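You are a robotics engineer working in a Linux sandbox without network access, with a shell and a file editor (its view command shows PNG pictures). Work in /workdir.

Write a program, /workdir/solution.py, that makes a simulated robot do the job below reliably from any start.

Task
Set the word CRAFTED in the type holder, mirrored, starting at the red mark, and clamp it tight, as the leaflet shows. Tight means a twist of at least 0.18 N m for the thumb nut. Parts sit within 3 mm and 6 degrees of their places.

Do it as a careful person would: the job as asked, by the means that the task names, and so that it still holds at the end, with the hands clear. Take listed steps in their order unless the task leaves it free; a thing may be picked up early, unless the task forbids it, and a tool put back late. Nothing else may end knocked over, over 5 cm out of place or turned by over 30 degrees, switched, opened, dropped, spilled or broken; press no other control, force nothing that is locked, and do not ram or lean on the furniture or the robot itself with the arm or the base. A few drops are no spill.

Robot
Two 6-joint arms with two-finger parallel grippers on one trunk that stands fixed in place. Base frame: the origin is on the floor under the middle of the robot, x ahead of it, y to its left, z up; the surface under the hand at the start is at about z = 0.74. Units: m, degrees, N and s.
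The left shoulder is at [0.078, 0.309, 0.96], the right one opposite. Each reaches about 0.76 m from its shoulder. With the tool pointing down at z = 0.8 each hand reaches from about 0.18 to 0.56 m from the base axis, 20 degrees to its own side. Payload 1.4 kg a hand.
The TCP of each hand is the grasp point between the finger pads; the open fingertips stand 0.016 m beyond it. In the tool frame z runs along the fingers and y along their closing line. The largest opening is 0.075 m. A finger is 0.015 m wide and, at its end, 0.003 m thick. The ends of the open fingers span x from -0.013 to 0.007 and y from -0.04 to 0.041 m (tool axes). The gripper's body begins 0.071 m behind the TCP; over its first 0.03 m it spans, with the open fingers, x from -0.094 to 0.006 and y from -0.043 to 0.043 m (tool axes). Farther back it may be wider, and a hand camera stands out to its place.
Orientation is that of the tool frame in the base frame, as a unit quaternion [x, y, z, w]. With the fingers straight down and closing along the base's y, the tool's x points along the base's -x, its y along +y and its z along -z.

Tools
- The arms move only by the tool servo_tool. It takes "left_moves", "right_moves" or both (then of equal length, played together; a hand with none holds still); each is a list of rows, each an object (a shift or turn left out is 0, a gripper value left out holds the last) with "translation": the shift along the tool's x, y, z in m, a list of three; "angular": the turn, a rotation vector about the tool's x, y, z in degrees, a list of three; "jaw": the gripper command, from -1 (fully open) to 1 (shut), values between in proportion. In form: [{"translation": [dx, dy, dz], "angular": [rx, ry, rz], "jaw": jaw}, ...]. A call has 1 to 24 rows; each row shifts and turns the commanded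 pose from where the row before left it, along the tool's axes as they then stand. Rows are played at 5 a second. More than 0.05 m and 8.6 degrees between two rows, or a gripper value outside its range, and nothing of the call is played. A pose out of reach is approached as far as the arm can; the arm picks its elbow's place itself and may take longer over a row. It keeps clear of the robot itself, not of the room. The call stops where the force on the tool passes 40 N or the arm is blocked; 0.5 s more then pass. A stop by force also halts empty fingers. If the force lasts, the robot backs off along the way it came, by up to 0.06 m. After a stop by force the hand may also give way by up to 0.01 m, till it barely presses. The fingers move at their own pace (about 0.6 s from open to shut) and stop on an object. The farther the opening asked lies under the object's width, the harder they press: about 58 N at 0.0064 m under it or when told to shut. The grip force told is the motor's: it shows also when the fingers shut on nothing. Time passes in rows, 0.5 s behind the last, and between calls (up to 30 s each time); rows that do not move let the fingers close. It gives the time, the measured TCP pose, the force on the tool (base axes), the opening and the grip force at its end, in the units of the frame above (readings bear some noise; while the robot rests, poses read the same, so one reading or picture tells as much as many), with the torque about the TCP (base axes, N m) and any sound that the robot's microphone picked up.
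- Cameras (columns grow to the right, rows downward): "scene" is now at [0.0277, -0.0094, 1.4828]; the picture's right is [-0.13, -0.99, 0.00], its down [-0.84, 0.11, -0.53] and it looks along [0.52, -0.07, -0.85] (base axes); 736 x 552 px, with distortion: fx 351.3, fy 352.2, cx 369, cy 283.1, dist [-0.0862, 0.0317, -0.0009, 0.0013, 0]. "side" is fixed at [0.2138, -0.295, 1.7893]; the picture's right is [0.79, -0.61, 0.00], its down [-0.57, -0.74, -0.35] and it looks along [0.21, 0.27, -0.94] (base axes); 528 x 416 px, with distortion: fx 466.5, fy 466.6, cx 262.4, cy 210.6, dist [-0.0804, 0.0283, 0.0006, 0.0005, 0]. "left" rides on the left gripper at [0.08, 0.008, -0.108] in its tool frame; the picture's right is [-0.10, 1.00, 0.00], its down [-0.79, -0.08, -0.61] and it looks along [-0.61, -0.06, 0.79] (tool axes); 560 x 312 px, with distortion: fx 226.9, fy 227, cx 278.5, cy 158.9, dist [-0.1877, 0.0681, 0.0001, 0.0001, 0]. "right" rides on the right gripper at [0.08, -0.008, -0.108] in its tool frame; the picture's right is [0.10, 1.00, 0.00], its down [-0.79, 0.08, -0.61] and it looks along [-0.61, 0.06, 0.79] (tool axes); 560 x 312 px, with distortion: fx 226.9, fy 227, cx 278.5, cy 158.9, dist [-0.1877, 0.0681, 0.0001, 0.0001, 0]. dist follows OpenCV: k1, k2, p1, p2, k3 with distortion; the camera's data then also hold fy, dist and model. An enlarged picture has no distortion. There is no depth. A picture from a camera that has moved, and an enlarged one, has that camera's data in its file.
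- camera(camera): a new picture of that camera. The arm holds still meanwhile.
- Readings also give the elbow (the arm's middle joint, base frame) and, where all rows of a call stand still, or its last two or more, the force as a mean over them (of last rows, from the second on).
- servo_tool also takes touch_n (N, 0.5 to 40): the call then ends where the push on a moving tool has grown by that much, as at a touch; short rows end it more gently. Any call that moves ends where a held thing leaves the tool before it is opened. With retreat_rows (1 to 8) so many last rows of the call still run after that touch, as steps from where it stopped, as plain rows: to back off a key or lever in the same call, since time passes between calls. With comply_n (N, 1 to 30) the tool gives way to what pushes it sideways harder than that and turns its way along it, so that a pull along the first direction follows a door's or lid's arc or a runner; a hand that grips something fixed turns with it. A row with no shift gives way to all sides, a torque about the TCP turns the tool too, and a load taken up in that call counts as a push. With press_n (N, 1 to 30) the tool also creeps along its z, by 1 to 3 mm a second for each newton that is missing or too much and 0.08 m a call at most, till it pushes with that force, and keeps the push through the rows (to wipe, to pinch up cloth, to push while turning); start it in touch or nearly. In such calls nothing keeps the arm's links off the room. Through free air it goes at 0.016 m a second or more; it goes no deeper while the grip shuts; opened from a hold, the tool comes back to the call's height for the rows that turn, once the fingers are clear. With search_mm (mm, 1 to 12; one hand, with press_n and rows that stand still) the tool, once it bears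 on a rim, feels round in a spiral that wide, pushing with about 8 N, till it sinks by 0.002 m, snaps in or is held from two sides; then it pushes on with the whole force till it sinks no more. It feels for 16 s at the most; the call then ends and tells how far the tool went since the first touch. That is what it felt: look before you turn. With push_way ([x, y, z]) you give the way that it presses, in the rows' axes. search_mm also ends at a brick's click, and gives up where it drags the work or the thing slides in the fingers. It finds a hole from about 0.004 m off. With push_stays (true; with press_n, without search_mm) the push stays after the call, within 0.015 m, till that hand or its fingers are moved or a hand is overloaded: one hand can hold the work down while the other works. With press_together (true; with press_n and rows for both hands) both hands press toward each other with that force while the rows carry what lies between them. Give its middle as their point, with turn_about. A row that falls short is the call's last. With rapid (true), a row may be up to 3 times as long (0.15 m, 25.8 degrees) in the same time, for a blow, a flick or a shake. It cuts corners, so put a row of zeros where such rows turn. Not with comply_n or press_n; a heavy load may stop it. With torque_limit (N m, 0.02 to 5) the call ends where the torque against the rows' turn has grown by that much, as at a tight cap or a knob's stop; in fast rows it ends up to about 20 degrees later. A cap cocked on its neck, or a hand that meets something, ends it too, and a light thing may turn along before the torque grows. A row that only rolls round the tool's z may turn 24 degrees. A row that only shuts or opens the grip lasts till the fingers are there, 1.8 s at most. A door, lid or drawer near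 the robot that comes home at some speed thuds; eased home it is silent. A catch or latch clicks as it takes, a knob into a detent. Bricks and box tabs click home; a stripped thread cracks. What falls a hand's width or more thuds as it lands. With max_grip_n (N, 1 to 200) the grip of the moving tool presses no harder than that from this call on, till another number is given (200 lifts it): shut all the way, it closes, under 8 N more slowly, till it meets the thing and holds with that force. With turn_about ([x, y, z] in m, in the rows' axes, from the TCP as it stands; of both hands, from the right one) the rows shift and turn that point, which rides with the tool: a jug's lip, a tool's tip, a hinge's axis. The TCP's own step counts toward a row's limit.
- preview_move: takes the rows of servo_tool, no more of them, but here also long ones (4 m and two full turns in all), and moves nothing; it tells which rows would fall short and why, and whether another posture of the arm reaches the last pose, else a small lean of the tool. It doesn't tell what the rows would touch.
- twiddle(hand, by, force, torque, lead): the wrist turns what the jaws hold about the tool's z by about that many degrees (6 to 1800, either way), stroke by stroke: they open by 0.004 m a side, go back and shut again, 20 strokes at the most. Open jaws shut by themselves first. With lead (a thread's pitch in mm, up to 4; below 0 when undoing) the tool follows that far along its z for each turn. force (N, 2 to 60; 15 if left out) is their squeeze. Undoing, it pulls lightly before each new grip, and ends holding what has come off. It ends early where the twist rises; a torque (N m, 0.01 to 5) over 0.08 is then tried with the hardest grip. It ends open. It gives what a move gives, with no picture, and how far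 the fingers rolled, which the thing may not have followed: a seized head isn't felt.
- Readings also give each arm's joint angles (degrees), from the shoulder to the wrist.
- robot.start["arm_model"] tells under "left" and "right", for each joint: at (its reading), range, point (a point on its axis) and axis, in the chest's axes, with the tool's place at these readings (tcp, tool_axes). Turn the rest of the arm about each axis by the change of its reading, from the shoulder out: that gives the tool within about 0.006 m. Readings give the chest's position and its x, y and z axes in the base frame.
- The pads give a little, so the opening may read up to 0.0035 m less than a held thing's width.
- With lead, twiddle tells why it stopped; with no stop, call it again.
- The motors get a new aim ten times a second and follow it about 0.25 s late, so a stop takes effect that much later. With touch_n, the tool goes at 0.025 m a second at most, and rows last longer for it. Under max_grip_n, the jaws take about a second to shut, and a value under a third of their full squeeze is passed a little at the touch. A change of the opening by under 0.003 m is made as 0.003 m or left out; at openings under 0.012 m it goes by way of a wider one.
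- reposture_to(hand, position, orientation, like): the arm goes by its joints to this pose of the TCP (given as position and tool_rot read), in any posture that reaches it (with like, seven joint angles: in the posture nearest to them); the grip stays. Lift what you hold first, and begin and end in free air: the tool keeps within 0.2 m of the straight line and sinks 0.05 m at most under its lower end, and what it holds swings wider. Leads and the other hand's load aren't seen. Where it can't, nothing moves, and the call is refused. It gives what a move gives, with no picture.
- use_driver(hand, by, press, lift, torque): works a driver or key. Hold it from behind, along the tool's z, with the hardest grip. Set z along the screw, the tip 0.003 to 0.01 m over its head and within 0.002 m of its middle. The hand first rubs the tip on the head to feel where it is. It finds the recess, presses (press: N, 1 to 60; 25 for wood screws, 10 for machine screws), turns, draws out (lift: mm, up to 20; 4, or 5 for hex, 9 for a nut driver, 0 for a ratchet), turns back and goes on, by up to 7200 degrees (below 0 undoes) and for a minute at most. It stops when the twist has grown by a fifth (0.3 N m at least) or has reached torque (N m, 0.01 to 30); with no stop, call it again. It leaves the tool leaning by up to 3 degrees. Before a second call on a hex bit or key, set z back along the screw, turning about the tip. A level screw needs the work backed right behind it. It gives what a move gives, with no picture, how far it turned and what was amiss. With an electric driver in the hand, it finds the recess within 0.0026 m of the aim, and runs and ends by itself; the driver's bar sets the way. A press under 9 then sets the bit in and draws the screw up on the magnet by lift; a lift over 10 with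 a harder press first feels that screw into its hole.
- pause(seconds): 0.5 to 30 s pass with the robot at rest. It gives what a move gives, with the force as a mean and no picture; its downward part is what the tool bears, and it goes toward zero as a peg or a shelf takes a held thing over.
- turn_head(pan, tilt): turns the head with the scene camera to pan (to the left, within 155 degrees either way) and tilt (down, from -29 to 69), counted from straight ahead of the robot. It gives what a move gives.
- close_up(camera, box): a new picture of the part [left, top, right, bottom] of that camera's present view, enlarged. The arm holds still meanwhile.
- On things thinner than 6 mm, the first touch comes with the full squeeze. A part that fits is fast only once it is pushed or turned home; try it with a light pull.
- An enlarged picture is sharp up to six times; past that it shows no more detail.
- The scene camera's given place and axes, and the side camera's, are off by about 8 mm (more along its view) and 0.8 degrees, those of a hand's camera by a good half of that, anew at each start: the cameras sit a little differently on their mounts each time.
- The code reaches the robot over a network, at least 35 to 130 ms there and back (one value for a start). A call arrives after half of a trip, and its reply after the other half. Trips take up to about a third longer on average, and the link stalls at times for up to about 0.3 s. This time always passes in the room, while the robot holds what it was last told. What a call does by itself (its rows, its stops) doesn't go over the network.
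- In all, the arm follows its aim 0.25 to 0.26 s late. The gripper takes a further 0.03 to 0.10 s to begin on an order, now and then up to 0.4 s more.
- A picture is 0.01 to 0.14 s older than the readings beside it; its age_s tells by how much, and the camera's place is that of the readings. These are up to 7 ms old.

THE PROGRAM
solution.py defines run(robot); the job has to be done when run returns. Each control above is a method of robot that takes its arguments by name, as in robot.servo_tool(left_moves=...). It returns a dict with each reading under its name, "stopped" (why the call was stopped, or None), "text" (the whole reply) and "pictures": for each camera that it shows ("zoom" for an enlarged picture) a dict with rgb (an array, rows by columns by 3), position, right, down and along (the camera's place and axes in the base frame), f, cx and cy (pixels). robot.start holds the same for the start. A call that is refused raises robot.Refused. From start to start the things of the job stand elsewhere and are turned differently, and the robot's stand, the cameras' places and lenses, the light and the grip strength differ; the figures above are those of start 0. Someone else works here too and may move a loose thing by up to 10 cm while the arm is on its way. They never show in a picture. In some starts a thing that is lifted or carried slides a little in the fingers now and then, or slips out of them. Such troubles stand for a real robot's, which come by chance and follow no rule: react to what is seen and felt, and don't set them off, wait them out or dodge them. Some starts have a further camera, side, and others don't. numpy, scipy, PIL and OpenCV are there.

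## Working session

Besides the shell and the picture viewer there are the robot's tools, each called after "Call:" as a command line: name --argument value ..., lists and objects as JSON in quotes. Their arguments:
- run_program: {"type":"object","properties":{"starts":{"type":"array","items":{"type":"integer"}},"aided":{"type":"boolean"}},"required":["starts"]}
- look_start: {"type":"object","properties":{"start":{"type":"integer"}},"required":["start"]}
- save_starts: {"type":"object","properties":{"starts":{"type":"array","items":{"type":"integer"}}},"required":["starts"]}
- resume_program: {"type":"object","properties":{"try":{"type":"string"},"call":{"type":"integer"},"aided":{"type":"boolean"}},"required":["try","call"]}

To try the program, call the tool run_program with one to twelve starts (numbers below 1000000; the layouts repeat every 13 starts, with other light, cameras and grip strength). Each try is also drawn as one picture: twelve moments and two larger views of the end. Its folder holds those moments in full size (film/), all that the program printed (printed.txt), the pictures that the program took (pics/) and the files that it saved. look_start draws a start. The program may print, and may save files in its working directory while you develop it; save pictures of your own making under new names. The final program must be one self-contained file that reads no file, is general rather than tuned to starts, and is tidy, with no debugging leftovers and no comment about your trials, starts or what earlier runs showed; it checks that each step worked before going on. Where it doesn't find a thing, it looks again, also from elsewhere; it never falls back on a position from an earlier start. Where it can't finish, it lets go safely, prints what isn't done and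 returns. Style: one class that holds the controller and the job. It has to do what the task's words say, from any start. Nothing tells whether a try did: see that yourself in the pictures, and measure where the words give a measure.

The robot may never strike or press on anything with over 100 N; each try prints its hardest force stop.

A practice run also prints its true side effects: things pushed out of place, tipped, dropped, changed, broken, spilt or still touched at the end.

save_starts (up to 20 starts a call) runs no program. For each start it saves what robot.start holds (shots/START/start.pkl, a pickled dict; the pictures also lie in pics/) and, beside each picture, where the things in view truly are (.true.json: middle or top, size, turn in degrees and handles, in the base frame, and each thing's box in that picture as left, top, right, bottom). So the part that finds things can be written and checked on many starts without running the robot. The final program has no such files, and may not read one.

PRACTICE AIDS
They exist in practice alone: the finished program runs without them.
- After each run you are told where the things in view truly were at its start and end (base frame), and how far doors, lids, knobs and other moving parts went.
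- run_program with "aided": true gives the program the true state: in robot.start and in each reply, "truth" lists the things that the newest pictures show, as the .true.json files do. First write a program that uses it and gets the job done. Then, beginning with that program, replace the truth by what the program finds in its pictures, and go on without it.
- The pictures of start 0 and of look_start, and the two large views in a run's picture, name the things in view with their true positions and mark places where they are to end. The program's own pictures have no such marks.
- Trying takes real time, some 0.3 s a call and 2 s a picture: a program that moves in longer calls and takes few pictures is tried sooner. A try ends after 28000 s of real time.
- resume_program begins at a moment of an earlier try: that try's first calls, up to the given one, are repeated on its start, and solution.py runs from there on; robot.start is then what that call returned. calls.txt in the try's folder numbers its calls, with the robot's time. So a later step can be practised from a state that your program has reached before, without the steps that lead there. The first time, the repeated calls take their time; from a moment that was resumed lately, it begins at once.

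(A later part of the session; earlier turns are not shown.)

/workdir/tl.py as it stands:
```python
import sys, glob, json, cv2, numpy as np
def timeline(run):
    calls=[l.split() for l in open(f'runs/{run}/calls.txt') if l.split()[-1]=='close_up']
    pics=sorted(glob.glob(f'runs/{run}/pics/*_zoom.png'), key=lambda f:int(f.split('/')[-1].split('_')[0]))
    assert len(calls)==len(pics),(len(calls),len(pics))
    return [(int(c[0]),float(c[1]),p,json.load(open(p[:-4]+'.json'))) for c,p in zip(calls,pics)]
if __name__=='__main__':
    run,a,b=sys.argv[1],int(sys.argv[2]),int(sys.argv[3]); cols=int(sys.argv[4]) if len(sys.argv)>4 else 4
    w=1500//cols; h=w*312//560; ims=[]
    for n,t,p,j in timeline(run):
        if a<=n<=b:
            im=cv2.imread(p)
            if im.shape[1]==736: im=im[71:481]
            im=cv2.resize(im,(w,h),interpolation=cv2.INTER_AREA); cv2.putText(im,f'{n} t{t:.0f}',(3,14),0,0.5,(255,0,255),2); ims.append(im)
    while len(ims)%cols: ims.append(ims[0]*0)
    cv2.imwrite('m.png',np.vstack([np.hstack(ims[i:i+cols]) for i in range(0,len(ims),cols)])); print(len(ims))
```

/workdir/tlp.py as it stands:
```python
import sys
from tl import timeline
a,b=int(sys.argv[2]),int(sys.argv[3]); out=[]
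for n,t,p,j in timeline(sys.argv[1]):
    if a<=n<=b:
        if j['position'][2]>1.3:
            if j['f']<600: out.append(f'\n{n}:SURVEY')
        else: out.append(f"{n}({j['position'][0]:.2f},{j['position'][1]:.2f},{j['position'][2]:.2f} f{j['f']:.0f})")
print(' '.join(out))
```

Call:
run_program --starts '[154,155,156,157,158,159,160,161,162,163,164,165]'

```text
start 154: the program ran to its end; ended at 1826 s after 956 calls; force stops 0; side effects: none; picture: runs/077_start154/film.png
truly, at the start (base frame, m): type holder middle [0.48, -0.08, 0.758], turned -83.0 degrees; brass letter c middle [0.553, 0.305, 0.747], turned 80.0 degrees; brass letter r middle [0.557, 0.229, 0.761], turned 34.0 degrees; brass letter a middle [0.483, 0.109, 0.761], turned -159.0 degrees; brass letter f middle [0.562, -0.041, 0.755], turned 2.0 degrees; brass letter t middle [0.519, 0.112, 0.761], turned 87.0 degrees; brass letter e middle [0.47, 0.238, 0.761], turned -96.0 degrees; brass letter d middle [0.67, 0.194, 0.755], turned -157.0 degrees; blank spacer middle [0.56, 0.047, 0.752], turned 92.0 degrees; clamp plate middle [0.575, -0.335, 0.756], turned -90.0 degrees; thumb nut middle [0.505, -0.33, 0.751], turned 90.0 degrees; thumb nut middle [0.4, -0.211, 0.745], turned 131.0 degrees; yellow duster middle [0.541, 0.434, 0.75], its own corners [[0.682, 0.357, 0.741], [0.617, 0.542, 0.741], [0.438, 0.536, 0.743], [0.431, 0.359, 0.741]], 58% lying open; clamp plate board middle [0.54, -0.335, 0.747], turned -90.0 degrees; brass letter p middle [0.468, 0.176, 0.761], turned 87.0 degrees; brass letter g middle [0.521, 0.174, 0.761], turned -96.0 degrees
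truly, at the end (base frame, m): type holder middle [0.48, -0.08, 0.758], turned -83.0 degrees; brass letter c middle [0.487, -0.13, 0.765], turned -83.0 degrees; brass letter r middle [0.485, -0.116, 0.765], turned -83.0 degrees; brass letter a middle [0.483, -0.1, 0.765], turned -83.0 degrees; brass letter f middle [0.482, -0.085, 0.765], turned -83.0 degrees; brass letter t middle [0.48, -0.072, 0.765], turned -83.0 degrees; brass letter e middle [0.479, -0.059, 0.765], turned -83.0 degrees; brass letter d middle [0.477, -0.045, 0.765], turned -83.0 degrees; blank spacer middle [0.475, -0.03, 0.762], turned 97.0 degrees; clamp plate middle [0.481, -0.079, 0.764], turned 97.0 degrees; thumb nut middle [0.47, 0.016, 0.771], turned -3.0 degrees; thumb nut middle [0.492, -0.176, 0.771], turned 36.0 degrees; yellow duster middle [0.541, 0.434, 0.75], its own corners [[0.682, 0.357, 0.741], [0.617, 0.542, 0.741], [0.438, 0.536, 0.743], [0.431, 0.359, 0.741]], 58% lying open; clamp plate board middle [0.54, -0.335, 0.747], turned -90.0 degrees; brass letter p middle [0.465, 0.178, 0.761], turned 99.0 degrees
Looking again, as the left arm stopped in row 12 (left hand): the held thing left the tool; the commanded pose is now the measured one.

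start 155: the program ran to its end; ended at 2076 s after 1091 calls; force stops 0; side effects: none; picture: runs/077_start155/film.png
truly, at the start (base frame, m): type holder middle [0.505, -0.083, 0.758], turned -91.0 degrees; brass letter c middle [0.538, 0.258, 0.761], turned 75.0 degrees; brass letter r middle [0.699, 0.245, 0.755], turned -3.0 degrees; brass letter a middle [0.498, 0.07, 0.761], turned 109.0 degrees; brass letter f middle [0.64, -0.01, 0.755], turned -89.0 degrees; brass letter t middle [0.533, 0.105, 0.761], turned 92.0 degrees; brass letter e middle [0.474, 0.26, 0.761], turned 80.0 degrees; brass letter d middle [0.691, 0.203, 0.755], turned 6.0 degrees; blank spacer middle [0.416, -0.138, 0.752], turned 15.0 degrees; clamp plate middle [0.572, -0.348, 0.756], turned -85.0 degrees; thumb nut middle [0.501, -0.349, 0.751], turned 95.0 degrees; thumb nut middle [0.458, -0.382, 0.749], turned 155.0 degrees; yellow duster middle [0.541, 0.434, 0.75], its own corners [[0.682, 0.357, 0.741], [0.616, 0.542, 0.741], [0.437, 0.536, 0.743], [0.431, 0.36, 0.741]], 58% lying open; brass letter p middle [0.477, 0.164, 0.761], turned 92.0 degrees; clamp plate board middle [0.537, -0.351, 0.747], turned -85.0 degrees; brass letter g middle [0.529, 0.167, 0.761], turned -91.0 degrees
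truly, at the end (base frame, m): type holder middle [0.505, -0.083, 0.758], turned -91.0 degrees; brass letter c middle [0.505, -0.134, 0.765], turned -91.0 degrees; brass letter r middle [0.505, -0.119, 0.765], turned -91.0 degrees; brass letter a middle [0.505, -0.103, 0.765], turned -91.0 degrees; brass letter f middle [0.505, -0.089, 0.765], turned -91.0 degrees; brass letter t middle [0.506, -0.075, 0.765], turned -91.0 degrees; brass letter e middle [0.506, -0.062, 0.765], turned -91.0 degrees; brass letter d middle [0.506, -0.048, 0.765], turned -91.0 degrees; blank spacer middle [0.506, -0.033, 0.763], turned 90.0 degrees; clamp plate middle [0.506, -0.083, 0.764], turned 89.0 degrees; thumb nut middle [0.504, -0.18, 0.771], turned -4.0 degrees; thumb nut middle [0.507, 0.014, 0.771], turned 131.0 degrees; yellow duster middle [0.541, 0.434, 0.75], its own corners [[0.682, 0.357, 0.741], [0.616, 0.542, 0.741], [0.437, 0.536, 0.743], [0.431, 0.36, 0.741]], 58% lying open; clamp plate board middle [0.539, -0.35, 0.747], turned -86.0 degrees; brass letter p middle [0.477, 0.164, 0.761], turned 92.0 degrees
Looking again, as the right arm stopped in row 7 (right hand): the held thing left the tool; the commanded pose is now the measured one.

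start 156: the program ran to its end; ended at 2564 s after 1148 calls; force stops 0; side effects: none; picture: runs/077_start156/film.png
truly, at the start (base frame, m): type holder middle [0.501, -0.076, 0.758], turned -95.0 degrees; brass letter c middle [0.577, 0.231, 0.761], turned -21.0 degrees; brass letter r middle [0.648, 0.182, 0.755], turned -161.0 degrees; brass letter a middle [0.408, 0.007, 0.755], turned 15.0 degrees; brass letter f middle [0.655, 0.124, 0.755], turned 46.0 degrees; brass letter t middle [0.56, 0.11, 0.761], turned 84.0 degrees; brass letter e middle [0.415, 0.222, 0.755], turned -82.0 degrees; brass letter d middle [0.593, 0.165, 0.761], turned -85.0 degrees; blank spacer middle [0.657, -0.394, 0.752], turned -180.0 degrees; clamp plate middle [0.575, -0.335, 0.756], turned -90.0 degrees; thumb nut middle [0.505, -0.33, 0.751], turned 90.0 degrees; thumb nut middle [0.384, -0.284, 0.745], turned -113.0 degrees; clamp plate board middle [0.54, -0.335, 0.747], turned -90.0 degrees; yellow duster middle [0.541, 0.434, 0.75], its own corners [[0.682, 0.357, 0.741], [0.617, 0.542, 0.741], [0.438, 0.536, 0.743], [0.431, 0.359, 0.741]], 58% lying open; brass letter p middle [0.487, 0.165, 0.761], turned 88.0 degrees
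truly, at the end (base frame, m): type holder middle [0.501, -0.076, 0.758], turned -95.0 degrees; brass letter c middle [0.497, -0.127, 0.765], turned -95.0 degrees; brass letter r middle [0.498, -0.112, 0.765], turned -95.0 degrees; brass letter a middle [0.5, -0.096, 0.765], turned -95.0 degrees; brass letter f middle [0.501, -0.081, 0.765], turned -95.0 degrees; brass letter t middle [0.502, -0.068, 0.765], turned -95.0 degrees; brass letter e middle [0.504, -0.055, 0.765], turned -95.0 degrees; brass letter d middle [0.505, -0.041, 0.765], turned -95.0 degrees; blank spacer middle [0.506, -0.027, 0.762], turned -95.0 degrees; clamp plate middle [0.501, -0.077, 0.764], turned 85.0 degrees; thumb nut middle [0.511, 0.02, 0.771], turned 45.0 degrees; thumb nut middle [0.493, -0.173, 0.771], turned 143.0 degrees; yellow duster middle [0.541, 0.434, 0.75], its own corners [[0.682, 0.357, 0.741], [0.617, 0.542, 0.741], [0.438, 0.536, 0.743], [0.431, 0.359, 0.741]], 58% lying open; clamp plate board middle [0.542, -0.335, 0.747], turned -90.0 degrees; brass letter p middle [0.487, 0.165, 0.761], turned 88.0 degrees
Looking again, as the R doesn't go into the slot.

start 157: the program ran to its end; ended at 2085 s after 986 calls; force stops 0; side effects: none; picture: runs/077_start157/film.png
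truly, at the start (base frame, m): type holder middle [0.515, -0.08, 0.758], turned -90.0 degrees; brass letter c middle [0.551, 0.249, 0.761], turned -28.0 degrees; brass letter r middle [0.746, 0.23, 0.755], turned 95.0 degrees; brass letter a middle [0.39, 0.151, 0.755], turned 16.0 degrees; brass letter f middle [0.588, 0.027, 0.755], turned -92.0 degrees; brass letter t middle [0.506, 0.11, 0.761], turned 32.0 degrees; brass letter e middle [0.472, 0.274, 0.761], turned -179.0 degrees; brass letter d middle [0.676, 0.186, 0.755], turned -99.0 degrees; blank spacer middle [0.393, -0.243, 0.752], turned 161.0 degrees; clamp plate middle [0.574, -0.335, 0.756], turned -90.0 degrees; thumb nut middle [0.504, -0.33, 0.751], turned 90.0 degrees; thumb nut middle [0.286, -0.336, 0.745], turned -81.0 degrees; clamp plate board middle [0.539, -0.335, 0.747], turned -90.0 degrees; yellow duster middle [0.541, 0.434, 0.75], its own corners [[0.682, 0.357, 0.741], [0.617, 0.542, 0.741], [0.438, 0.536, 0.743], [0.431, 0.359, 0.741]], 58% lying open; brass letter p middle [0.483, 0.186, 0.761], turned 92.0 degrees; brass letter g middle [0.535, 0.189, 0.761], turned -91.0 degrees
truly, at the end (base frame, m): type holder middle [0.515, -0.08, 0.758], turned -90.0 degrees; brass letter c middle [0.516, -0.131, 0.765], turned -90.0 degrees; brass letter r middle [0.516, -0.116, 0.765], turned -90.0 degrees; brass letter a middle [0.516, -0.1, 0.765], turned -90.0 degrees; brass letter f middle [0.516, -0.085, 0.765], turned -90.0 degrees; brass letter t middle [0.516, -0.072, 0.765], turned -90.0 degrees; brass letter e middle [0.516, -0.059, 0.765], turned -90.0 degrees; brass letter d middle [0.516, -0.044, 0.765], turned -90.0 degrees; blank spacer middle [0.516, -0.029,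 0.762], turned -90.0 degrees; clamp plate middle [0.516, -0.079, 0.764], turned 90.0 degrees; thumb nut middle [0.516, -0.177, 0.771], turned -31.0 degrees; thumb nut middle [0.516, 0.017, 0.771], turned -143.0 degrees; yellow duster middle [0.541, 0.434, 0.75], its own corners [[0.682, 0.357, 0.741], [0.617, 0.542, 0.741], [0.438, 0.536, 0.743], [0.431, 0.359, 0.741]], 58% lying open; clamp plate board middle [0.539, -0.335, 0.747], turned -90.0 degrees; brass letter p middle [0.483, 0.186, 0.761], turned 92.0 degrees; brass letter g middle [0.536, 0.189, 0.761], turned -91.0 degrees
Looking again, as the left arm stopped in row 5 (left hand): the held thing left the tool; the commanded pose is now the measured one.
Looking again, as the grip on the F is wrong.

start 158: the program ran to its end; ended at 1952 s after 1019 calls; force stops 0; side effects: none; picture: runs/077_start158/film.png
truly, at the start (base frame, m): type holder middle [0.503, 0.021, 0.758], turned -91.0 degrees; brass letter c middle [0.52, 0.339, 0.761], turned -93.0 degrees; brass letter r middle [0.691, 0.289, 0.755], turned -115.0 degrees; brass letter a middle [0.404, 0.225, 0.748], turned -109.0 degrees; brass letter f middle [0.563, 0.14, 0.755], turned 61.0 degrees; brass letter t middle [0.498, 0.18, 0.761], turned -8.0 degrees; brass letter e middle [0.485, 0.327, 0.761], turned 22.0 degrees; brass letter d middle [0.573, 0.21, 0.761], turned 171.0 degrees; blank spacer middle [0.566, -0.086, 0.752], turned -63.0 degrees; clamp plate middle [0.575, -0.235, 0.756], turned -90.0 degrees; thumb nut middle [0.505, -0.23, 0.751], turned 90.0 degrees; thumb nut middle [0.43, -0.024, 0.745], turned 42.0 degrees; clamp plate board middle [0.54, -0.235, 0.747], turned -90.0 degrees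; brass letter p middle [0.459, 0.285, 0.761], turned 81.0 degrees; yellow duster middle [0.541, 0.534, 0.75], its own corners [[0.682, 0.457, 0.741], [0.617, 0.642, 0.741], [0.438, 0.636, 0.743], [0.431, 0.459, 0.741]], 58% lying open; brass letter g middle [0.512, 0.278, 0.761], turned -102.0 degrees
truly, at the end (base frame, m): type holder middle [0.503, 0.021, 0.758], turned -91.0 degrees; brass letter c middle [0.503, -0.03, 0.765], turned -91.0 degrees; brass letter r middle [0.504, -0.015, 0.765], turned -91.0 degrees; brass letter a middle [0.504, 0.001, 0.765], turned -91.0 degrees; brass letter f middle [0.504, 0.016, 0.765], turned -91.0 degrees; brass letter t middle [0.504, 0.029, 0.765], turned -91.0 degrees; brass letter e middle [0.504, 0.042, 0.765], turned -91.0 degrees; brass letter d middle [0.504, 0.056, 0.765], turned -91.0 degrees; blank spacer middle [0.505, 0.071, 0.762], turned -90.0 degrees; clamp plate middle [0.504, 0.021, 0.764], turned -91.0 degrees; thumb nut middle [0.505, 0.118, 0.771], turned 41.0 degrees; thumb nut middle [0.503, -0.076, 0.771], turned -58.0 degrees; brass letter p middle [0.459, 0.284, 0.761], turned 81.0 degrees; yellow duster middle [0.541, 0.534, 0.75], its own corners [[0.682, 0.457, 0.741], [0.617, 0.642, 0.741], [0.438, 0.636, 0.743], [0.431, 0.459, 0.741]], 58% lying open; brass letter g middle [0.512, 0.278, 0.761], turned -102.0 degrees; letter board middle [0.512, 0.278, 0.743], turned -97.0 degrees
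Looking again, as the A isn't where it was.

start 159: the program ran to its end; ended at 1801 s after 990 calls; force stops 0; side effects: none; picture: runs/077_start159/film.png
truly, at the start (base frame, m): type holder middle [0.524, -0.179, 0.758], turned -91.0 degrees; brass letter c middle [0.523, 0.205, 0.749], turned 2.0 degrees; brass letter r middle [0.738, 0.117, 0.755], turned 106.0 degrees; brass letter a middle [0.413, -0.091, 0.755], turned 79.0 degrees; brass letter f middle [0.562, 0.016, 0.761], turned -119.0 degrees; brass letter t middle [0.534, -0.028, 0.761], turned -14.0 degrees; brass letter e middle [0.485, 0.095, 0.761], turned -120.0 degrees; brass letter d middle [0.587, 0.056, 0.761], turned 4.0 degrees; blank spacer middle [0.399, -0.138, 0.752], turned 95.0 degrees; clamp plate middle [0.575, -0.436, 0.756], turned -89.0 degrees; thumb nut middle [0.505, -0.432, 0.751], turned 91.0 degrees; thumb nut middle [0.416, -0.527, 0.745], turned 121.0 degrees; yellow duster middle [0.541, 0.334, 0.75], its own corners [[0.682, 0.257, 0.741], [0.617, 0.442, 0.741], [0.438, 0.436, 0.743], [0.431, 0.259, 0.741]], 58% lying open; clamp plate board middle [0.54, -0.437, 0.747], turned -89.0 degrees; brass letter p middle [0.487, 0.065, 0.761], turned 89.0 degrees
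truly, at the end (base frame, m): type holder middle [0.524, -0.179, 0.758], turned -92.0 degrees; brass letter c middle [0.523, -0.23, 0.765], turned -92.0 degrees; brass letter r middle [0.524, -0.215, 0.765], turned -92.0 degrees; brass letter a middle [0.524, -0.199, 0.765], turned -92.0 degrees; brass letter f middle [0.524, -0.184, 0.765], turned -92.0 degrees; brass letter t middle [0.525, -0.171, 0.765], turned -92.0 degrees; brass letter e middle [0.525, -0.158, 0.765], turned -92.0 degrees; brass letter d middle [0.526, -0.143, 0.765], turned -92.0 degrees; blank spacer middle [0.526, -0.129, 0.762], turned 88.0 degrees; clamp plate middle [0.524, -0.179, 0.764], turned 88.0 degrees; thumb nut middle [0.522, -0.276, 0.771], turned 79.0 degrees; thumb nut middle [0.527, -0.082, 0.771], turned 18.0 degrees; clamp plate board middle [0.54, -0.437, 0.747], turned -89.0 degrees; yellow duster middle [0.541, 0.334, 0.75], its own corners [[0.682, 0.257, 0.741], [0.617, 0.442, 0.741], [0.438, 0.436, 0.743], [0.431, 0.259, 0.741]], 58% lying open

start 160: the program ran to its end; ended at 1857 s after 1077 calls; force stops 0; side effects: none; picture: runs/077_start160/film.png
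truly, at the start (base frame, m): type holder middle [0.491, -0.081, 0.758], turned -81.0 degrees; brass letter c middle [0.542, 0.257, 0.761], turned 5.0 degrees; brass letter r middle [0.611, 0.257, 0.761], turned 131.0 degrees; brass letter a middle [0.412, 0.043, 0.755], turned 125.0 degrees; brass letter f middle [0.603, -0.04, 0.755], turned -104.0 degrees; brass letter t middle [0.531, 0.102, 0.761], turned 159.0 degrees; brass letter e middle [0.419, 0.133, 0.755], turned -124.0 degrees; brass letter d middle [0.653, 0.156, 0.748], turned 146.0 degrees; blank spacer middle [0.707, -0.307, 0.752], turned 170.0 degrees; clamp plate middle [0.575, -0.365, 0.756], turned -99.0 degrees; thumb nut middle [0.507, -0.349, 0.751], turned 81.0 degrees; thumb nut middle [0.414, -0.254, 0.745], turned 33.0 degrees; yellow duster middle [0.541, 0.434, 0.75], its own corners [[0.682, 0.357, 0.741], [0.617, 0.542, 0.741], [0.438, 0.536, 0.743], [0.431, 0.359, 0.741]], 58% lying open; brass letter p middle [0.499, 0.157, 0.761], turned 92.0 degrees; clamp plate board middle [0.541, -0.36, 0.747], turned -99.0 degrees; brass letter g middle [0.552, 0.16, 0.761], turned -91.0 degrees
truly, at the end (base frame, m): type holder middle [0.491, -0.081, 0.758], turned -81.0 degrees; brass letter c middle [0.499, -0.131, 0.765], turned -81.0 degrees; brass letter r middle [0.497, -0.116, 0.765], turned -81.0 degrees; brass letter a middle [0.494, -0.1, 0.765], turned -81.0 degrees; brass letter f middle [0.492, -0.086, 0.765], turned -81.0 degrees; brass letter t middle [0.49, -0.073, 0.765], turned -81.0 degrees; brass letter e middle [0.488, -0.06, 0.765], turned -81.0 degrees; brass letter d middle [0.486, -0.045, 0.765], turned -81.0 degrees; blank spacer middle [0.484, -0.031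, 0.762], turned -81.0 degrees; clamp plate middle [0.491, -0.081, 0.764], turned 99.0 degrees; thumb nut middle [0.476, 0.015, 0.771], turned -4.0 degrees; thumb nut middle [0.507, -0.177, 0.771], turned -54.0 degrees; yellow duster middle [0.541, 0.434, 0.75], its own corners [[0.682, 0.357, 0.741], [0.617, 0.542, 0.741], [0.438, 0.536, 0.743], [0.431, 0.359, 0.741]], 58% lying open; clamp plate board middle [0.541, -0.36, 0.747], turned -99.0 degrees

start 161: the program ran to its end; ended at 2186 s after 1056 calls; force stops 0; side effects: none; picture: runs/077_start161/film.png
truly, at the start (base frame, m): type holder middle [0.512, -0.127, 0.758], turned -93.0 degrees; brass letter c middle [0.569, 0.169, 0.761], turned 167.0 degrees; brass letter r middle [0.648, 0.185, 0.755], turned 142.0 degrees; brass letter a middle [0.421, -0.073, 0.755], turned -94.0 degrees; brass letter f middle [0.598, 0.062, 0.761], turned -22.0 degrees; brass letter t middle [0.541, 0.028, 0.761], turned -80.0 degrees; brass letter e middle [0.437, 0.169, 0.746], turned -5.0 degrees; brass letter d middle [0.65, 0.005, 0.755], turned 57.0 degrees; blank spacer middle [0.712, -0.459, 0.752], turned 90.0 degrees; clamp plate middle [0.572, -0.387, 0.756], turned -89.0 degrees; thumb nut middle [0.502, -0.383, 0.751], turned 91.0 degrees; thumb nut middle [0.439, -0.204, 0.745], turned 155.0 degrees; clamp plate board middle [0.537, -0.387, 0.747], turned -89.0 degrees; yellow duster middle [0.541, 0.384, 0.75], its own corners [[0.682, 0.307, 0.741], [0.617, 0.492, 0.741], [0.438, 0.486, 0.743], [0.431, 0.309, 0.741]], 58% lying open; brass letter p middle [0.479, 0.116, 0.761], turned 87.0 degrees; brass letter g middle [0.532, 0.115, 0.761], turned -96.0 degrees
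truly, at the end (base frame, m): type holder middle [0.512, -0.127, 0.758], turned -93.0 degrees; brass letter c middle [0.511, -0.178, 0.765], turned -93.0 degrees; brass letter r middle [0.512, -0.163, 0.765], turned -93.0 degrees; brass letter a middle [0.513, -0.147, 0.765], turned -93.0 degrees; brass letter f middle [0.513, -0.133, 0.765], turned -93.0 degrees; brass letter t middle [0.514, -0.12, 0.765], turned -93.0 degrees; brass letter e middle [0.515, -0.106, 0.765], turned -93.0 degrees; brass letter d middle [0.516, -0.092, 0.765], turned -93.0 degrees; blank spacer middle [0.516, -0.078, 0.762], turned -92.0 degrees; clamp plate middle [0.514, -0.127, 0.764], turned 87.0 degrees; thumb nut middle [0.518, -0.031, 0.771], turned 168.0 degrees; thumb nut middle [0.509, -0.224, 0.771], turned 55.0 degrees; clamp plate board middle [0.538, -0.387, 0.747], turned -89.0 degrees; yellow duster middle [0.541, 0.384, 0.75], its own corners [[0.682, 0.307, 0.741], [0.617, 0.492, 0.741], [0.438, 0.486, 0.743], [0.431, 0.309, 0.741]], 58% lying open

start 162: the program ran to its end; ended at 2583 s after 1193 calls; force stops 0; side effects: none; picture: runs/077_start162/film.png
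truly, at the start (base frame, m): type holder middle [0.519, -0.082, 0.758], turned -92.0 degrees; brass letter c middle [0.563, 0.3, 0.761], turned 112.0 degrees; brass letter r middle [0.661, 0.253, 0.755], turned -94.0 degrees; brass letter a middle [0.474, 0.161, 0.761], turned 75.0 degrees; brass letter f middle [0.66, 0.039, 0.755], turned -86.0 degrees; brass letter t middle [0.514, 0.072, 0.747], turned -155.0 degrees; brass letter e middle [0.475, 0.239, 0.761], turned -8.0 degrees; brass letter d middle [0.727, 0.156, 0.755], turned 89.0 degrees; blank spacer middle [0.647, -0.258, 0.752], turned -128.0 degrees; clamp plate middle [0.575, -0.335, 0.756], turned -90.0 degrees; thumb nut middle [0.505, -0.33, 0.751], turned 90.0 degrees; thumb nut middle [0.448, -0.133, 0.745], turned 18.0 degrees; yellow duster middle [0.541, 0.434, 0.75], its own corners [[0.682, 0.357, 0.741], [0.617, 0.542, 0.741], [0.438, 0.536, 0.743], [0.431, 0.359, 0.741]], 58% lying open; clamp plate board middle [0.54, -0.335, 0.747], turned -90.0 degrees; brass letter p middle [0.493, 0.195, 0.761], turned 93.0 degrees; brass letter g middle [0.546, 0.199, 0.761], turned -90.0 degrees
truly, at the end (base frame, m): type holder middle [0.519, -0.082, 0.758], turned -92.0 degrees; brass letter c middle [0.518, -0.133, 0.765], turned -92.0 degrees; brass letter r middle [0.518, -0.118, 0.765], turned -92.0 degrees; brass letter a middle [0.519, -0.102, 0.765], turned -92.0 degrees; brass letter f middle [0.52, -0.087, 0.765], turned -92.0 degrees; brass letter t middle [0.52, -0.074, 0.765], turned -92.0 degrees; brass letter e middle [0.521, -0.061, 0.765], turned -92.0 degrees; brass letter d middle [0.522, -0.047, 0.765], turned -92.0 degrees; blank spacer middle [0.522, -0.031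, 0.763], turned -92.0 degrees; clamp plate middle [0.52, -0.083, 0.764], turned 88.0 degrees; thumb nut middle [0.524, 0.015, 0.771], turned 34.0 degrees; thumb nut middle [0.516, -0.179, 0.771], turned -80.0 degrees; yellow duster middle [0.541, 0.434, 0.75], its own corners [[0.682, 0.357, 0.741], [0.617, 0.542, 0.741], [0.438, 0.536, 0.743], [0.431, 0.359, 0.741]], 58% lying open; clamp plate board middle [0.541, -0.335, 0.747], turned -90.0 degrees; brass letter p middle [0.494, 0.195, 0.761], turned 93.0 degrees
Looking again, as something stops the hand above the D.
Looking again, as something stops the hand above the brass.
Looking again, as something stops the hand above the D.
Looking again, as the nut isn't where it was.

start 163: the program ran to its end; ended at 2149 s after 1107 calls; force stops 0; side effects: none; picture: runs/077_start163/film.png
truly, at the start (base frame, m): type holder middle [0.515, -0.08, 0.758], turned -90.0 degrees; brass letter c middle [0.528, 0.25, 0.761], turned -97.0 degrees; brass letter r middle [0.655, 0.205, 0.755], turned -101.0 degrees; brass letter a middle [0.437, 0.16, 0.761], turned -122.0 degrees; brass letter f middle [0.651, 0.059, 0.755], turned 175.0 degrees; brass letter t middle [0.514, 0.057, 0.749], turned -174.0 degrees; brass letter e middle [0.476, 0.261, 0.761], turned -106.0 degrees; brass letter d middle [0.719, 0.174, 0.755], turned 164.0 degrees; blank spacer middle [0.668, -0.253, 0.752], turned -176.0 degrees; clamp plate middle [0.572, -0.346, 0.756], turned -92.0 degrees; thumb nut middle [0.502, -0.339, 0.751], turned 88.0 degrees; thumb nut middle [0.412, -0.198, 0.745], turned -27.0 degrees; yellow duster middle [0.541, 0.434, 0.75], its own corners [[0.682, 0.357, 0.741], [0.617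, 0.542, 0.741], [0.438, 0.536, 0.743], [0.431, 0.359, 0.741]], 58% lying open; clamp plate board middle [0.537, -0.345, 0.747], turned -92.0 degrees; brass letter p middle [0.464, 0.2, 0.761], turned 77.0 degrees; brass letter g middle [0.516, 0.189, 0.761], turned -106.0 degrees
truly, at the end (base frame, m): type holder middle [0.515, -0.08, 0.758], turned -90.0 degrees; brass letter c middle [0.517, -0.131, 0.765], turned -90.0 degrees; brass letter r middle [0.517, -0.116, 0.765], turned -90.0 degrees; brass letter a middle [0.517, -0.1, 0.765], turned -90.0 degrees; brass letter f middle [0.516, -0.085, 0.765], turned -90.0 degrees; brass letter t middle [0.516, -0.072, 0.765], turned -90.0 degrees; brass letter e middle [0.516, -0.059, 0.765], turned -90.0 degrees; brass letter d middle [0.516, -0.044, 0.765], turned -89.0 degrees; blank spacer middle [0.516, -0.028, 0.763], turned -90.0 degrees; clamp plate middle [0.516, -0.079, 0.764], turned 90.0 degrees; thumb nut middle [0.516, 0.017, 0.771], turned 18.0 degrees; thumb nut middle [0.517, -0.177, 0.771], turned -139.0 degrees; yellow duster middle [0.541, 0.434, 0.75], its own corners [[0.682, 0.357, 0.741], [0.617, 0.542, 0.741], [0.438, 0.536, 0.743], [0.431, 0.359, 0.741]], 58% lying open; clamp plate board middle [0.538, -0.345, 0.747], turned -92.0 degrees; brass letter p middle [0.464, 0.2, 0.761], turned 77.0 degrees

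start 164: the program ran to its end; ended at 2595 s after 998 calls; force stops 0; side effects: none; picture: runs/077_start164/film.png
truly, at the start (base frame, m): type holder middle [0.536, 0.023, 0.758], turned -94.0 degrees; brass letter c middle [0.521, 0.315, 0.761], turned -39.0 degrees; brass letter r middle [0.654, 0.286, 0.748], turned -173.0 degrees; brass letter a middle [0.422, 0.146, 0.755], turned 36.0 degrees; brass letter f middle [0.6, 0.166, 0.761], turned -113.0 degrees; brass letter t middle [0.54, 0.203, 0.761], turned 89.0 degrees; brass letter e middle [0.403, 0.275, 0.755], turned -11.0 degrees; brass letter d middle [0.603, 0.241, 0.761], turned -1.0 degrees; blank spacer middle [0.45, -0.101, 0.752], turned -166.0 degrees; clamp plate middle [0.574, -0.256, 0.756], turned -85.0 degrees; thumb nut middle [0.504, -0.258, 0.751], turned 95.0 degrees; thumb nut middle [0.365, -0.126, 0.745], turned -15.0 degrees; clamp plate board middle [0.539, -0.26, 0.747], turned -85.0 degrees; yellow duster middle [0.541, 0.534, 0.75], its own corners [[0.682, 0.457, 0.741], [0.616, 0.642, 0.741], [0.437, 0.636, 0.743], [0.431, 0.46, 0.741]], 58% lying open; brass letter p middle [0.487, 0.265, 0.761], turned 89.0 degrees; brass letter g middle [0.54, 0.265, 0.761], turned -94.0 degrees
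truly, at the end (base frame, m): type holder middle [0.536, 0.023, 0.758], turned -94.0 degrees; brass letter c middle [0.533, -0.028, 0.765], turned -94.0 degrees; brass letter r middle [0.534, -0.013, 0.765], turned -94.0 degrees; brass letter a middle [0.535, 0.003, 0.765], turned -94.0 degrees; brass letter f middle [0.536, 0.018, 0.765], turned -94.0 degrees; brass letter t middle [0.537, 0.031, 0.765], turned -94.0 degrees; brass letter e middle [0.538, 0.044, 0.765], turned -94.0 degrees; brass letter d middle [0.539, 0.059, 0.765], turned -94.0 degrees; blank spacer middle [0.54, 0.073, 0.762], turned 86.0 degrees; clamp plate middle [0.536, 0.023, 0.764], turned -94.0 degrees; thumb nut middle [0.543, 0.12, 0.771], turned 36.0 degrees; thumb nut middle [0.53, -0.074, 0.771], turned -110.0 degrees; brass letter p middle [0.487, 0.265, 0.761], turned 89.0 degrees; yellow duster middle [0.541, 0.534, 0.75], its own corners [[0.682, 0.457, 0.741], [0.616, 0.642, 0.741], [0.437, 0.636, 0.743], [0.431, 0.46, 0.741]], 58% lying open; brass letter g middle [0.54, 0.265, 0.761], turned -94.0 degrees; letter board middle [0.54, 0.265, 0.743], turned -90.0 degrees

start 165: the program ran to its end; ended at 2074 s after 1047 calls; force stops 0; side effects: none; picture: runs/077_start165/film.png
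truly, at the start (base frame, m): type holder middle [0.54, 0.021, 0.758], turned -95.0 degrees; brass letter c middle [0.56, 0.361, 0.761], turned -160.0 degrees; brass letter r middle [0.587, 0.305, 0.761], turned -1.0 degrees; brass letter a middle [0.433, 0.191, 0.749], turned 103.0 degrees; brass letter f middle [0.657, 0.091, 0.755], turned -5.0 degrees; brass letter t middle [0.558, 0.184, 0.761], turned -137.0 degrees; brass letter e middle [0.383, 0.306, 0.755], turned -84.0 degrees; brass letter d middle [0.597, 0.269, 0.761], turned -85.0 degrees; blank spacer middle [0.428, -0.262, 0.752], turned 44.0 degrees; clamp plate middle [0.576, -0.25, 0.756], turned -89.0 degrees; thumb nut middle [0.506, -0.246, 0.751], turned 91.0 degrees; thumb nut middle [0.337, -0.111, 0.745], turned -145.0 degrees; brass letter p middle [0.491, 0.269, 0.761], turned 89.0 degrees; brass letter g middle [0.544, 0.269, 0.761], turned -94.0 degrees; letter board middle [0.544, 0.269, 0.743], turned -90.0 degrees; clamp plate board middle [0.541, -0.251, 0.747], turned -89.0 degrees
truly, at the end (base frame, m): type holder middle [0.539, 0.021, 0.758], turned -95.0 degrees; brass letter c middle [0.536, -0.03, 0.765], turned -95.0 degrees; brass letter r middle [0.537, -0.015, 0.765], turned -95.0 degrees; brass letter a middle [0.539, 0.001, 0.765], turned -95.0 degrees; brass letter f middle [0.54, 0.015, 0.765], turned -95.0 degrees; brass letter t middle [0.541, 0.028, 0.765], turned -95.0 degrees; brass letter e middle [0.542, 0.042, 0.765], turned -95.0 degrees; brass letter d middle [0.543, 0.056, 0.765], turned -95.0 degrees; blank spacer middle [0.544, 0.071, 0.762], turned 85.0 degrees; clamp plate middle [0.54, 0.021, 0.764], turned -95.0 degrees; thumb nut middle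 [0.532, -0.076, 0.771], turned -12.0 degrees; thumb nut middle [0.549, 0.117, 0.771], turned 121.0 degrees; brass letter p middle [0.491, 0.269, 0.761], turned 89.0 degrees; yellow duster middle [0.541, 0.534, 0.75], its own corners [[0.682, 0.457, 0.741], [0.617, 0.642, 0.741], [0.438, 0.636, 0.743], [0.431, 0.459, 0.741]], 58% lying open; brass letter g middle [0.544, 0.269, 0.761], turned -94.0 degrees; letter board middle [0.544, 0.269, 0.743], turned -90.0 degrees
Looking again, as the right arm stopped in row 1 (right hand): the held thing left the tool; the commanded pose is now the measured one.
```

```bash
cd /workdir && cmp solution.py final_v5.py && for s in $(seq 154 165); do cmp solution.py runs/077_start$s/solution.py; done; echo same; ls runs/077_start154 runs/077_start154/film; grep -c . runs/077_start*/printed.txt; grep -l "Not done" runs/077_start*/printed.txt; cat > t40.py <<'EOF'
import sys, cv2, numpy as np
from tl import timeline
ims=[]
for s in range(154,166):
    tl=timeline(f'077_start{s}')
    k=max(i for i,(n,t,p,j) in enumerate(tl) if j['position'][2]>1.3 and j['f']<600)
    n,t,p,j=tl[k+1]
    im=cv2.imread(p)[140:420]; im=cv2.resize(im,(660,251),interpolation=cv2.INTER_AREA)
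    cv2.putText(im,f'{s} call {n}',(3,16),0,0.55,(255,0,255),2); ims.append(im)
cv2.imwrite('m.png',np.vstack([np.hstack(ims[i:i+3]) for i in range(0,12,3)]))
EOF
python3 t40.py
```

```text
same
runs/077_start154:
calls.txt
film
film.png
pics
printed.txt
solution.py

runs/077_start154/film:
00_0s.png
01_54s.png
02_112s.png
03_184s.png
04_291s.png
05_457s.png
06_633s.png
07_827s.png
08_1023s.png
09_1262s.png
10_1551s.png
11_1826s.png
runs/077_start154/printed.txt:1
runs/077_start155/printed.txt:1
runs/077_start156/printed.txt:1
runs/077_start157/printed.txt:2
runs/077_start158/printed.txt:1
runs/077_start159/printed.txt:0
runs/077_start160/printed.txt:0
runs/077_start161/printed.txt:0
runs/077_start162/printed.txt:4
runs/077_start163/printed.txt:0
runs/077_start164/printed.txt:0
runs/077_start165/printed.txt:1
```

View /workdir/m.png

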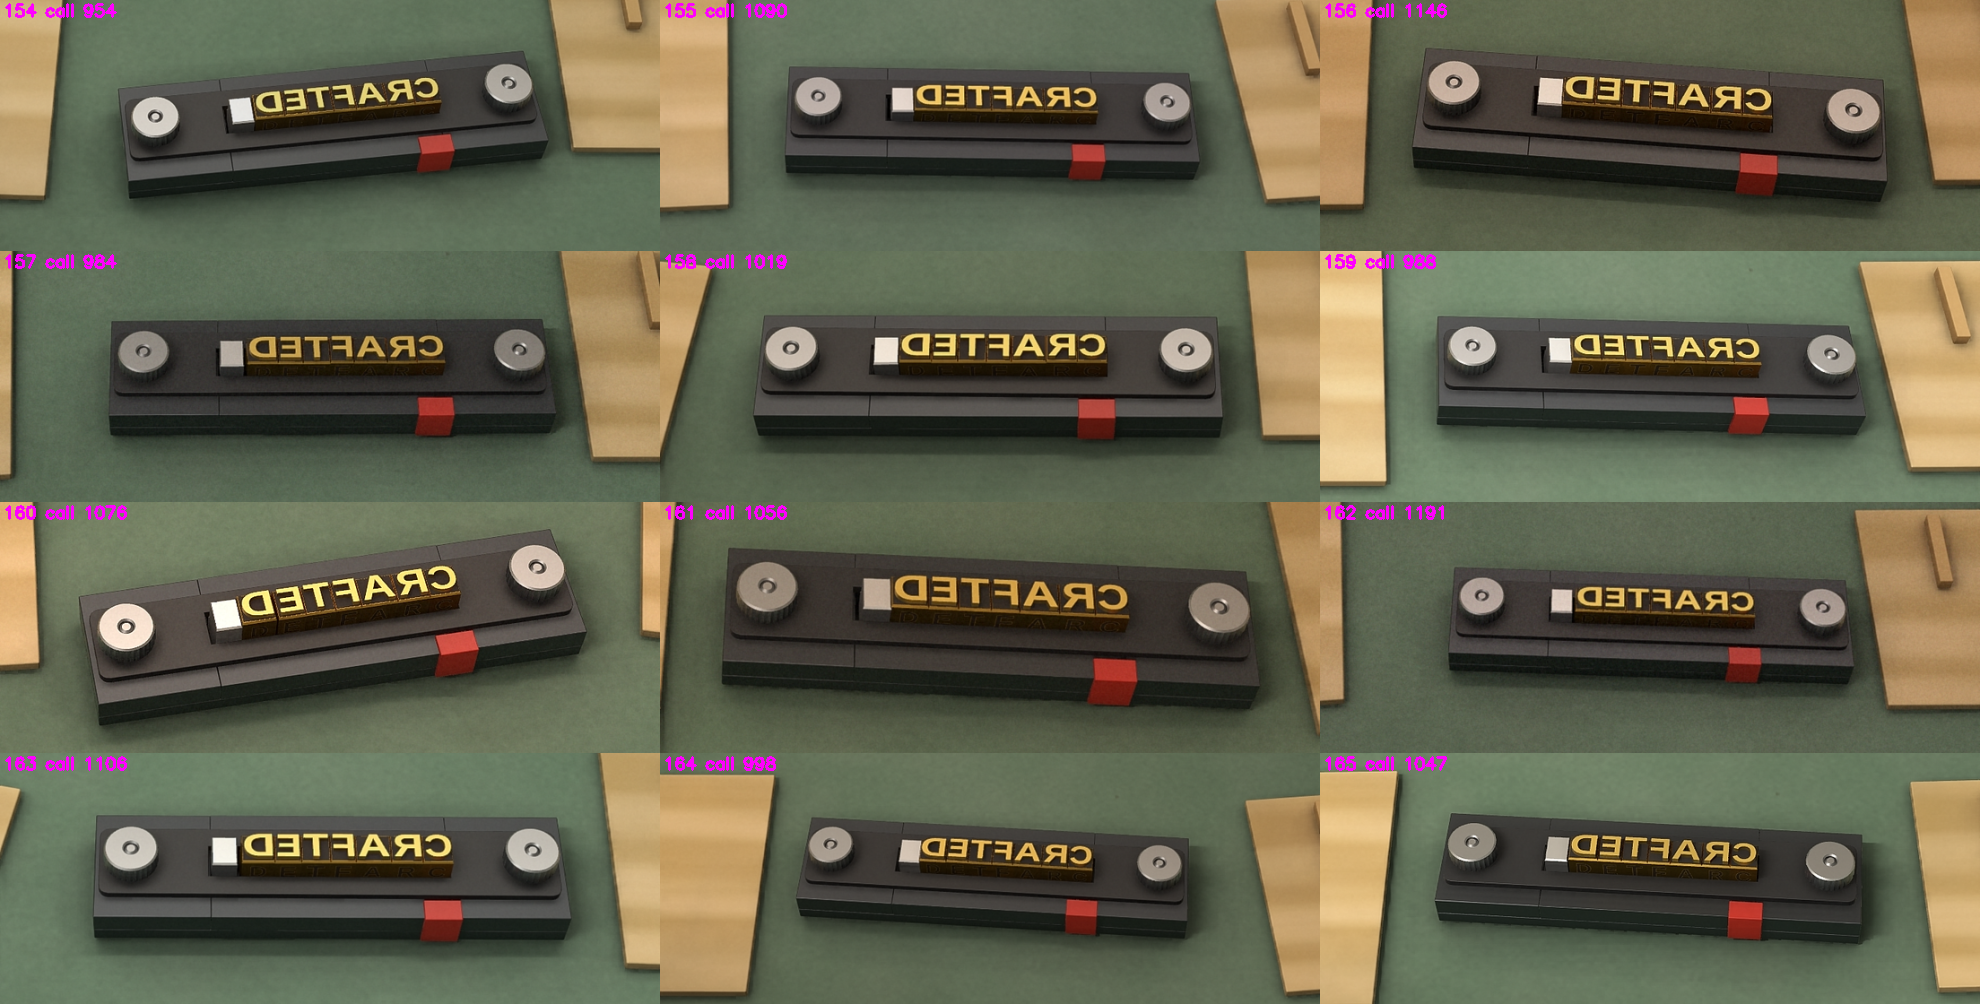

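View /workdir/runs/077_start162/film.png

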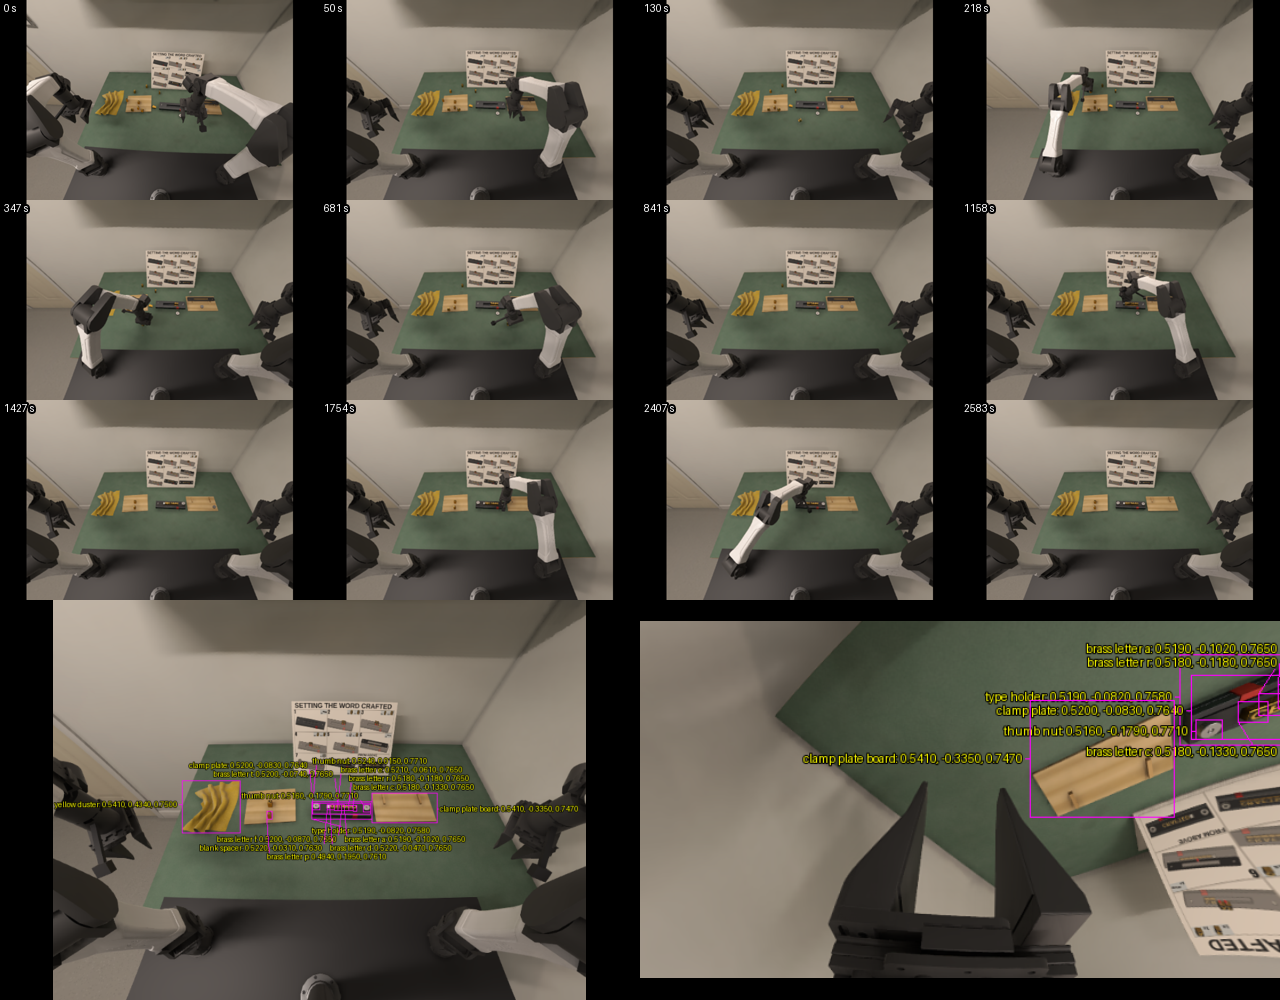

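```bash
cd /workdir && python3 tlp.py 077_start162 380 640 | cut -c1-260; grep -nE "open\(|pickle|truth|imwrite|note\(|TODO|debug|start [0-9]|trial" solution.py; grep -c "^class " solution.py; grep -n "^import\|^from\|print(" solution.py; head -24 solution.py; cat > t41.py <<'EOF'
import cv2, numpy as np
from tl import timeline
sel=[(n,t,p) for n,t,p,j in timeline('077_start162') if j['position'][2]<1.3 and j['position'][0]>0.5 and j['position'][1]>0.1 and 330<n<640]
ims=[]
for n,t,p in sel[:24]:
    im=cv2.resize(cv2.imread(p),(375,209),interpolation=cv2.INTER_AREA); cv2.putText(im,f'{n} t{t:.0f}',(3,14),0,0.5,(255,0,255),2); ims.append(im)
while len(ims)%4: ims.append(ims[0]*0)
cv2.imwrite('m.png',np.vstack([np.hstack(ims[i:i+4]) for i in range(0,len(ims),4)]))
EOF
python3 t41.py
```

```text
382(0.53,0.07,0.83 f404) 389(0.53,0.07,0.84 f404) 392(0.53,0.07,0.84 f405) 
401:SURVEY 408(0.58,0.16,0.82 f469) 
414:SURVEY 421(0.57,0.11,0.82 f442) 425(0.57,0.15,0.82 f476) 432(0.59,0.16,0.80 f751) 
438:SURVEY 447(0.59,0.16,0.82 f466) 
453:SURVEY 461(0.62,0.27,0.82 f440) 465(0.58,0.12,0.82 f469) 469(0.59,0.12,0.78 f760) 472(0.59,0.12,0.78 f761) 478(0.41,0.04,0.83 f650) 
488:SURVEY 495(0.40,-0.12,0.87 f489) 497(0.40,-0.12,0.83 f764) 503(0.52,-0.16,0.88 f767) 504(0.52,-0.16,0.88 f406) 511(0.53,-0.16,0.86 f406) 
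520:SURVEY 525(0.58,-0.37,0.84 f473) 531(0.57,-0.37,0.80 f762) 533(0.57,-0.37,0.80 f762) 539(0.53,-0.16,0.84 f768) 540(0.53,-0.16,0.84 f405) 544(0.53,-0.16,0.84 f405) 549(0.53,-0.16,0.83 f405) 552(0.53,-0.16,0.82 f405) 
564:SURVEY 570(0.56,-0.22,0.88 f297) 577(0.57,-0.22,0.84 f297) 585(0.53,-0.20,0.88 f257) 587(0.53,-0.20,0.86 f257) 593(0.53,-0.20,0.86 f257) 599(0.52,-0.20,0.86 f257) 603(0.52,-0.20,0.85 f257) 
609:SURVEY 615(0.34,-0.16,0.89 f492) 620(0.35,-0.15,0.85 f766) 622(0.34,-0.16,0.84 f767) 628(0.49,-0.07,0.89 f768) 629(0.49,-0.07,0.89 f411) 633(0.49,-0.07,0.88 f411) 636(0.49,-0.07,0.88 f411) 638(0.49,-0.07,0.87 f411)
1
5:from contextlib import suppress
6:from functools import cache, lru_cache
7:from itertools import product
8:from types import SimpleNamespace as Record
10:import cv2
11:import numpy as np
12:from numpy.lib.stride_tricks import sliding_window_view
13:from scipy.linalg import block_diag
14:from scipy.ndimage import gaussian_filter1d
15:from scipy.spatial import ConvexHull
16:from scipy.spatial.transform import Rotation
2068:                print(f"Looking again, as {trouble}.")
2079:        print("Not done:", ", ".join(self.missing()) or "the last look at the work")
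"""Sets the word CRAFTED, mirrored, in the type holder and clamps it with the plate and the two thumb nuts.

The head's camera finds the parts; the hands' cameras correct the arms' errors before each grip and each placing.
"""
from contextlib import suppress
from functools import cache, lru_cache
from itertools import product
from types import SimpleNamespace as Record

import cv2
import numpy as np
from numpy.lib.stride_tricks import sliding_window_view
from scipy.linalg import block_diag
from scipy.ndimage import gaussian_filter1d
from scipy.spatial import ConvexHull
from scipy.spatial.transform import Rotation

MM = 0.001
UP = np.array([0.0, 0.0, 1.0])


# ---------------------------------------------------------------- poses

def pose(p=(0, 0, 0), R=None):
```

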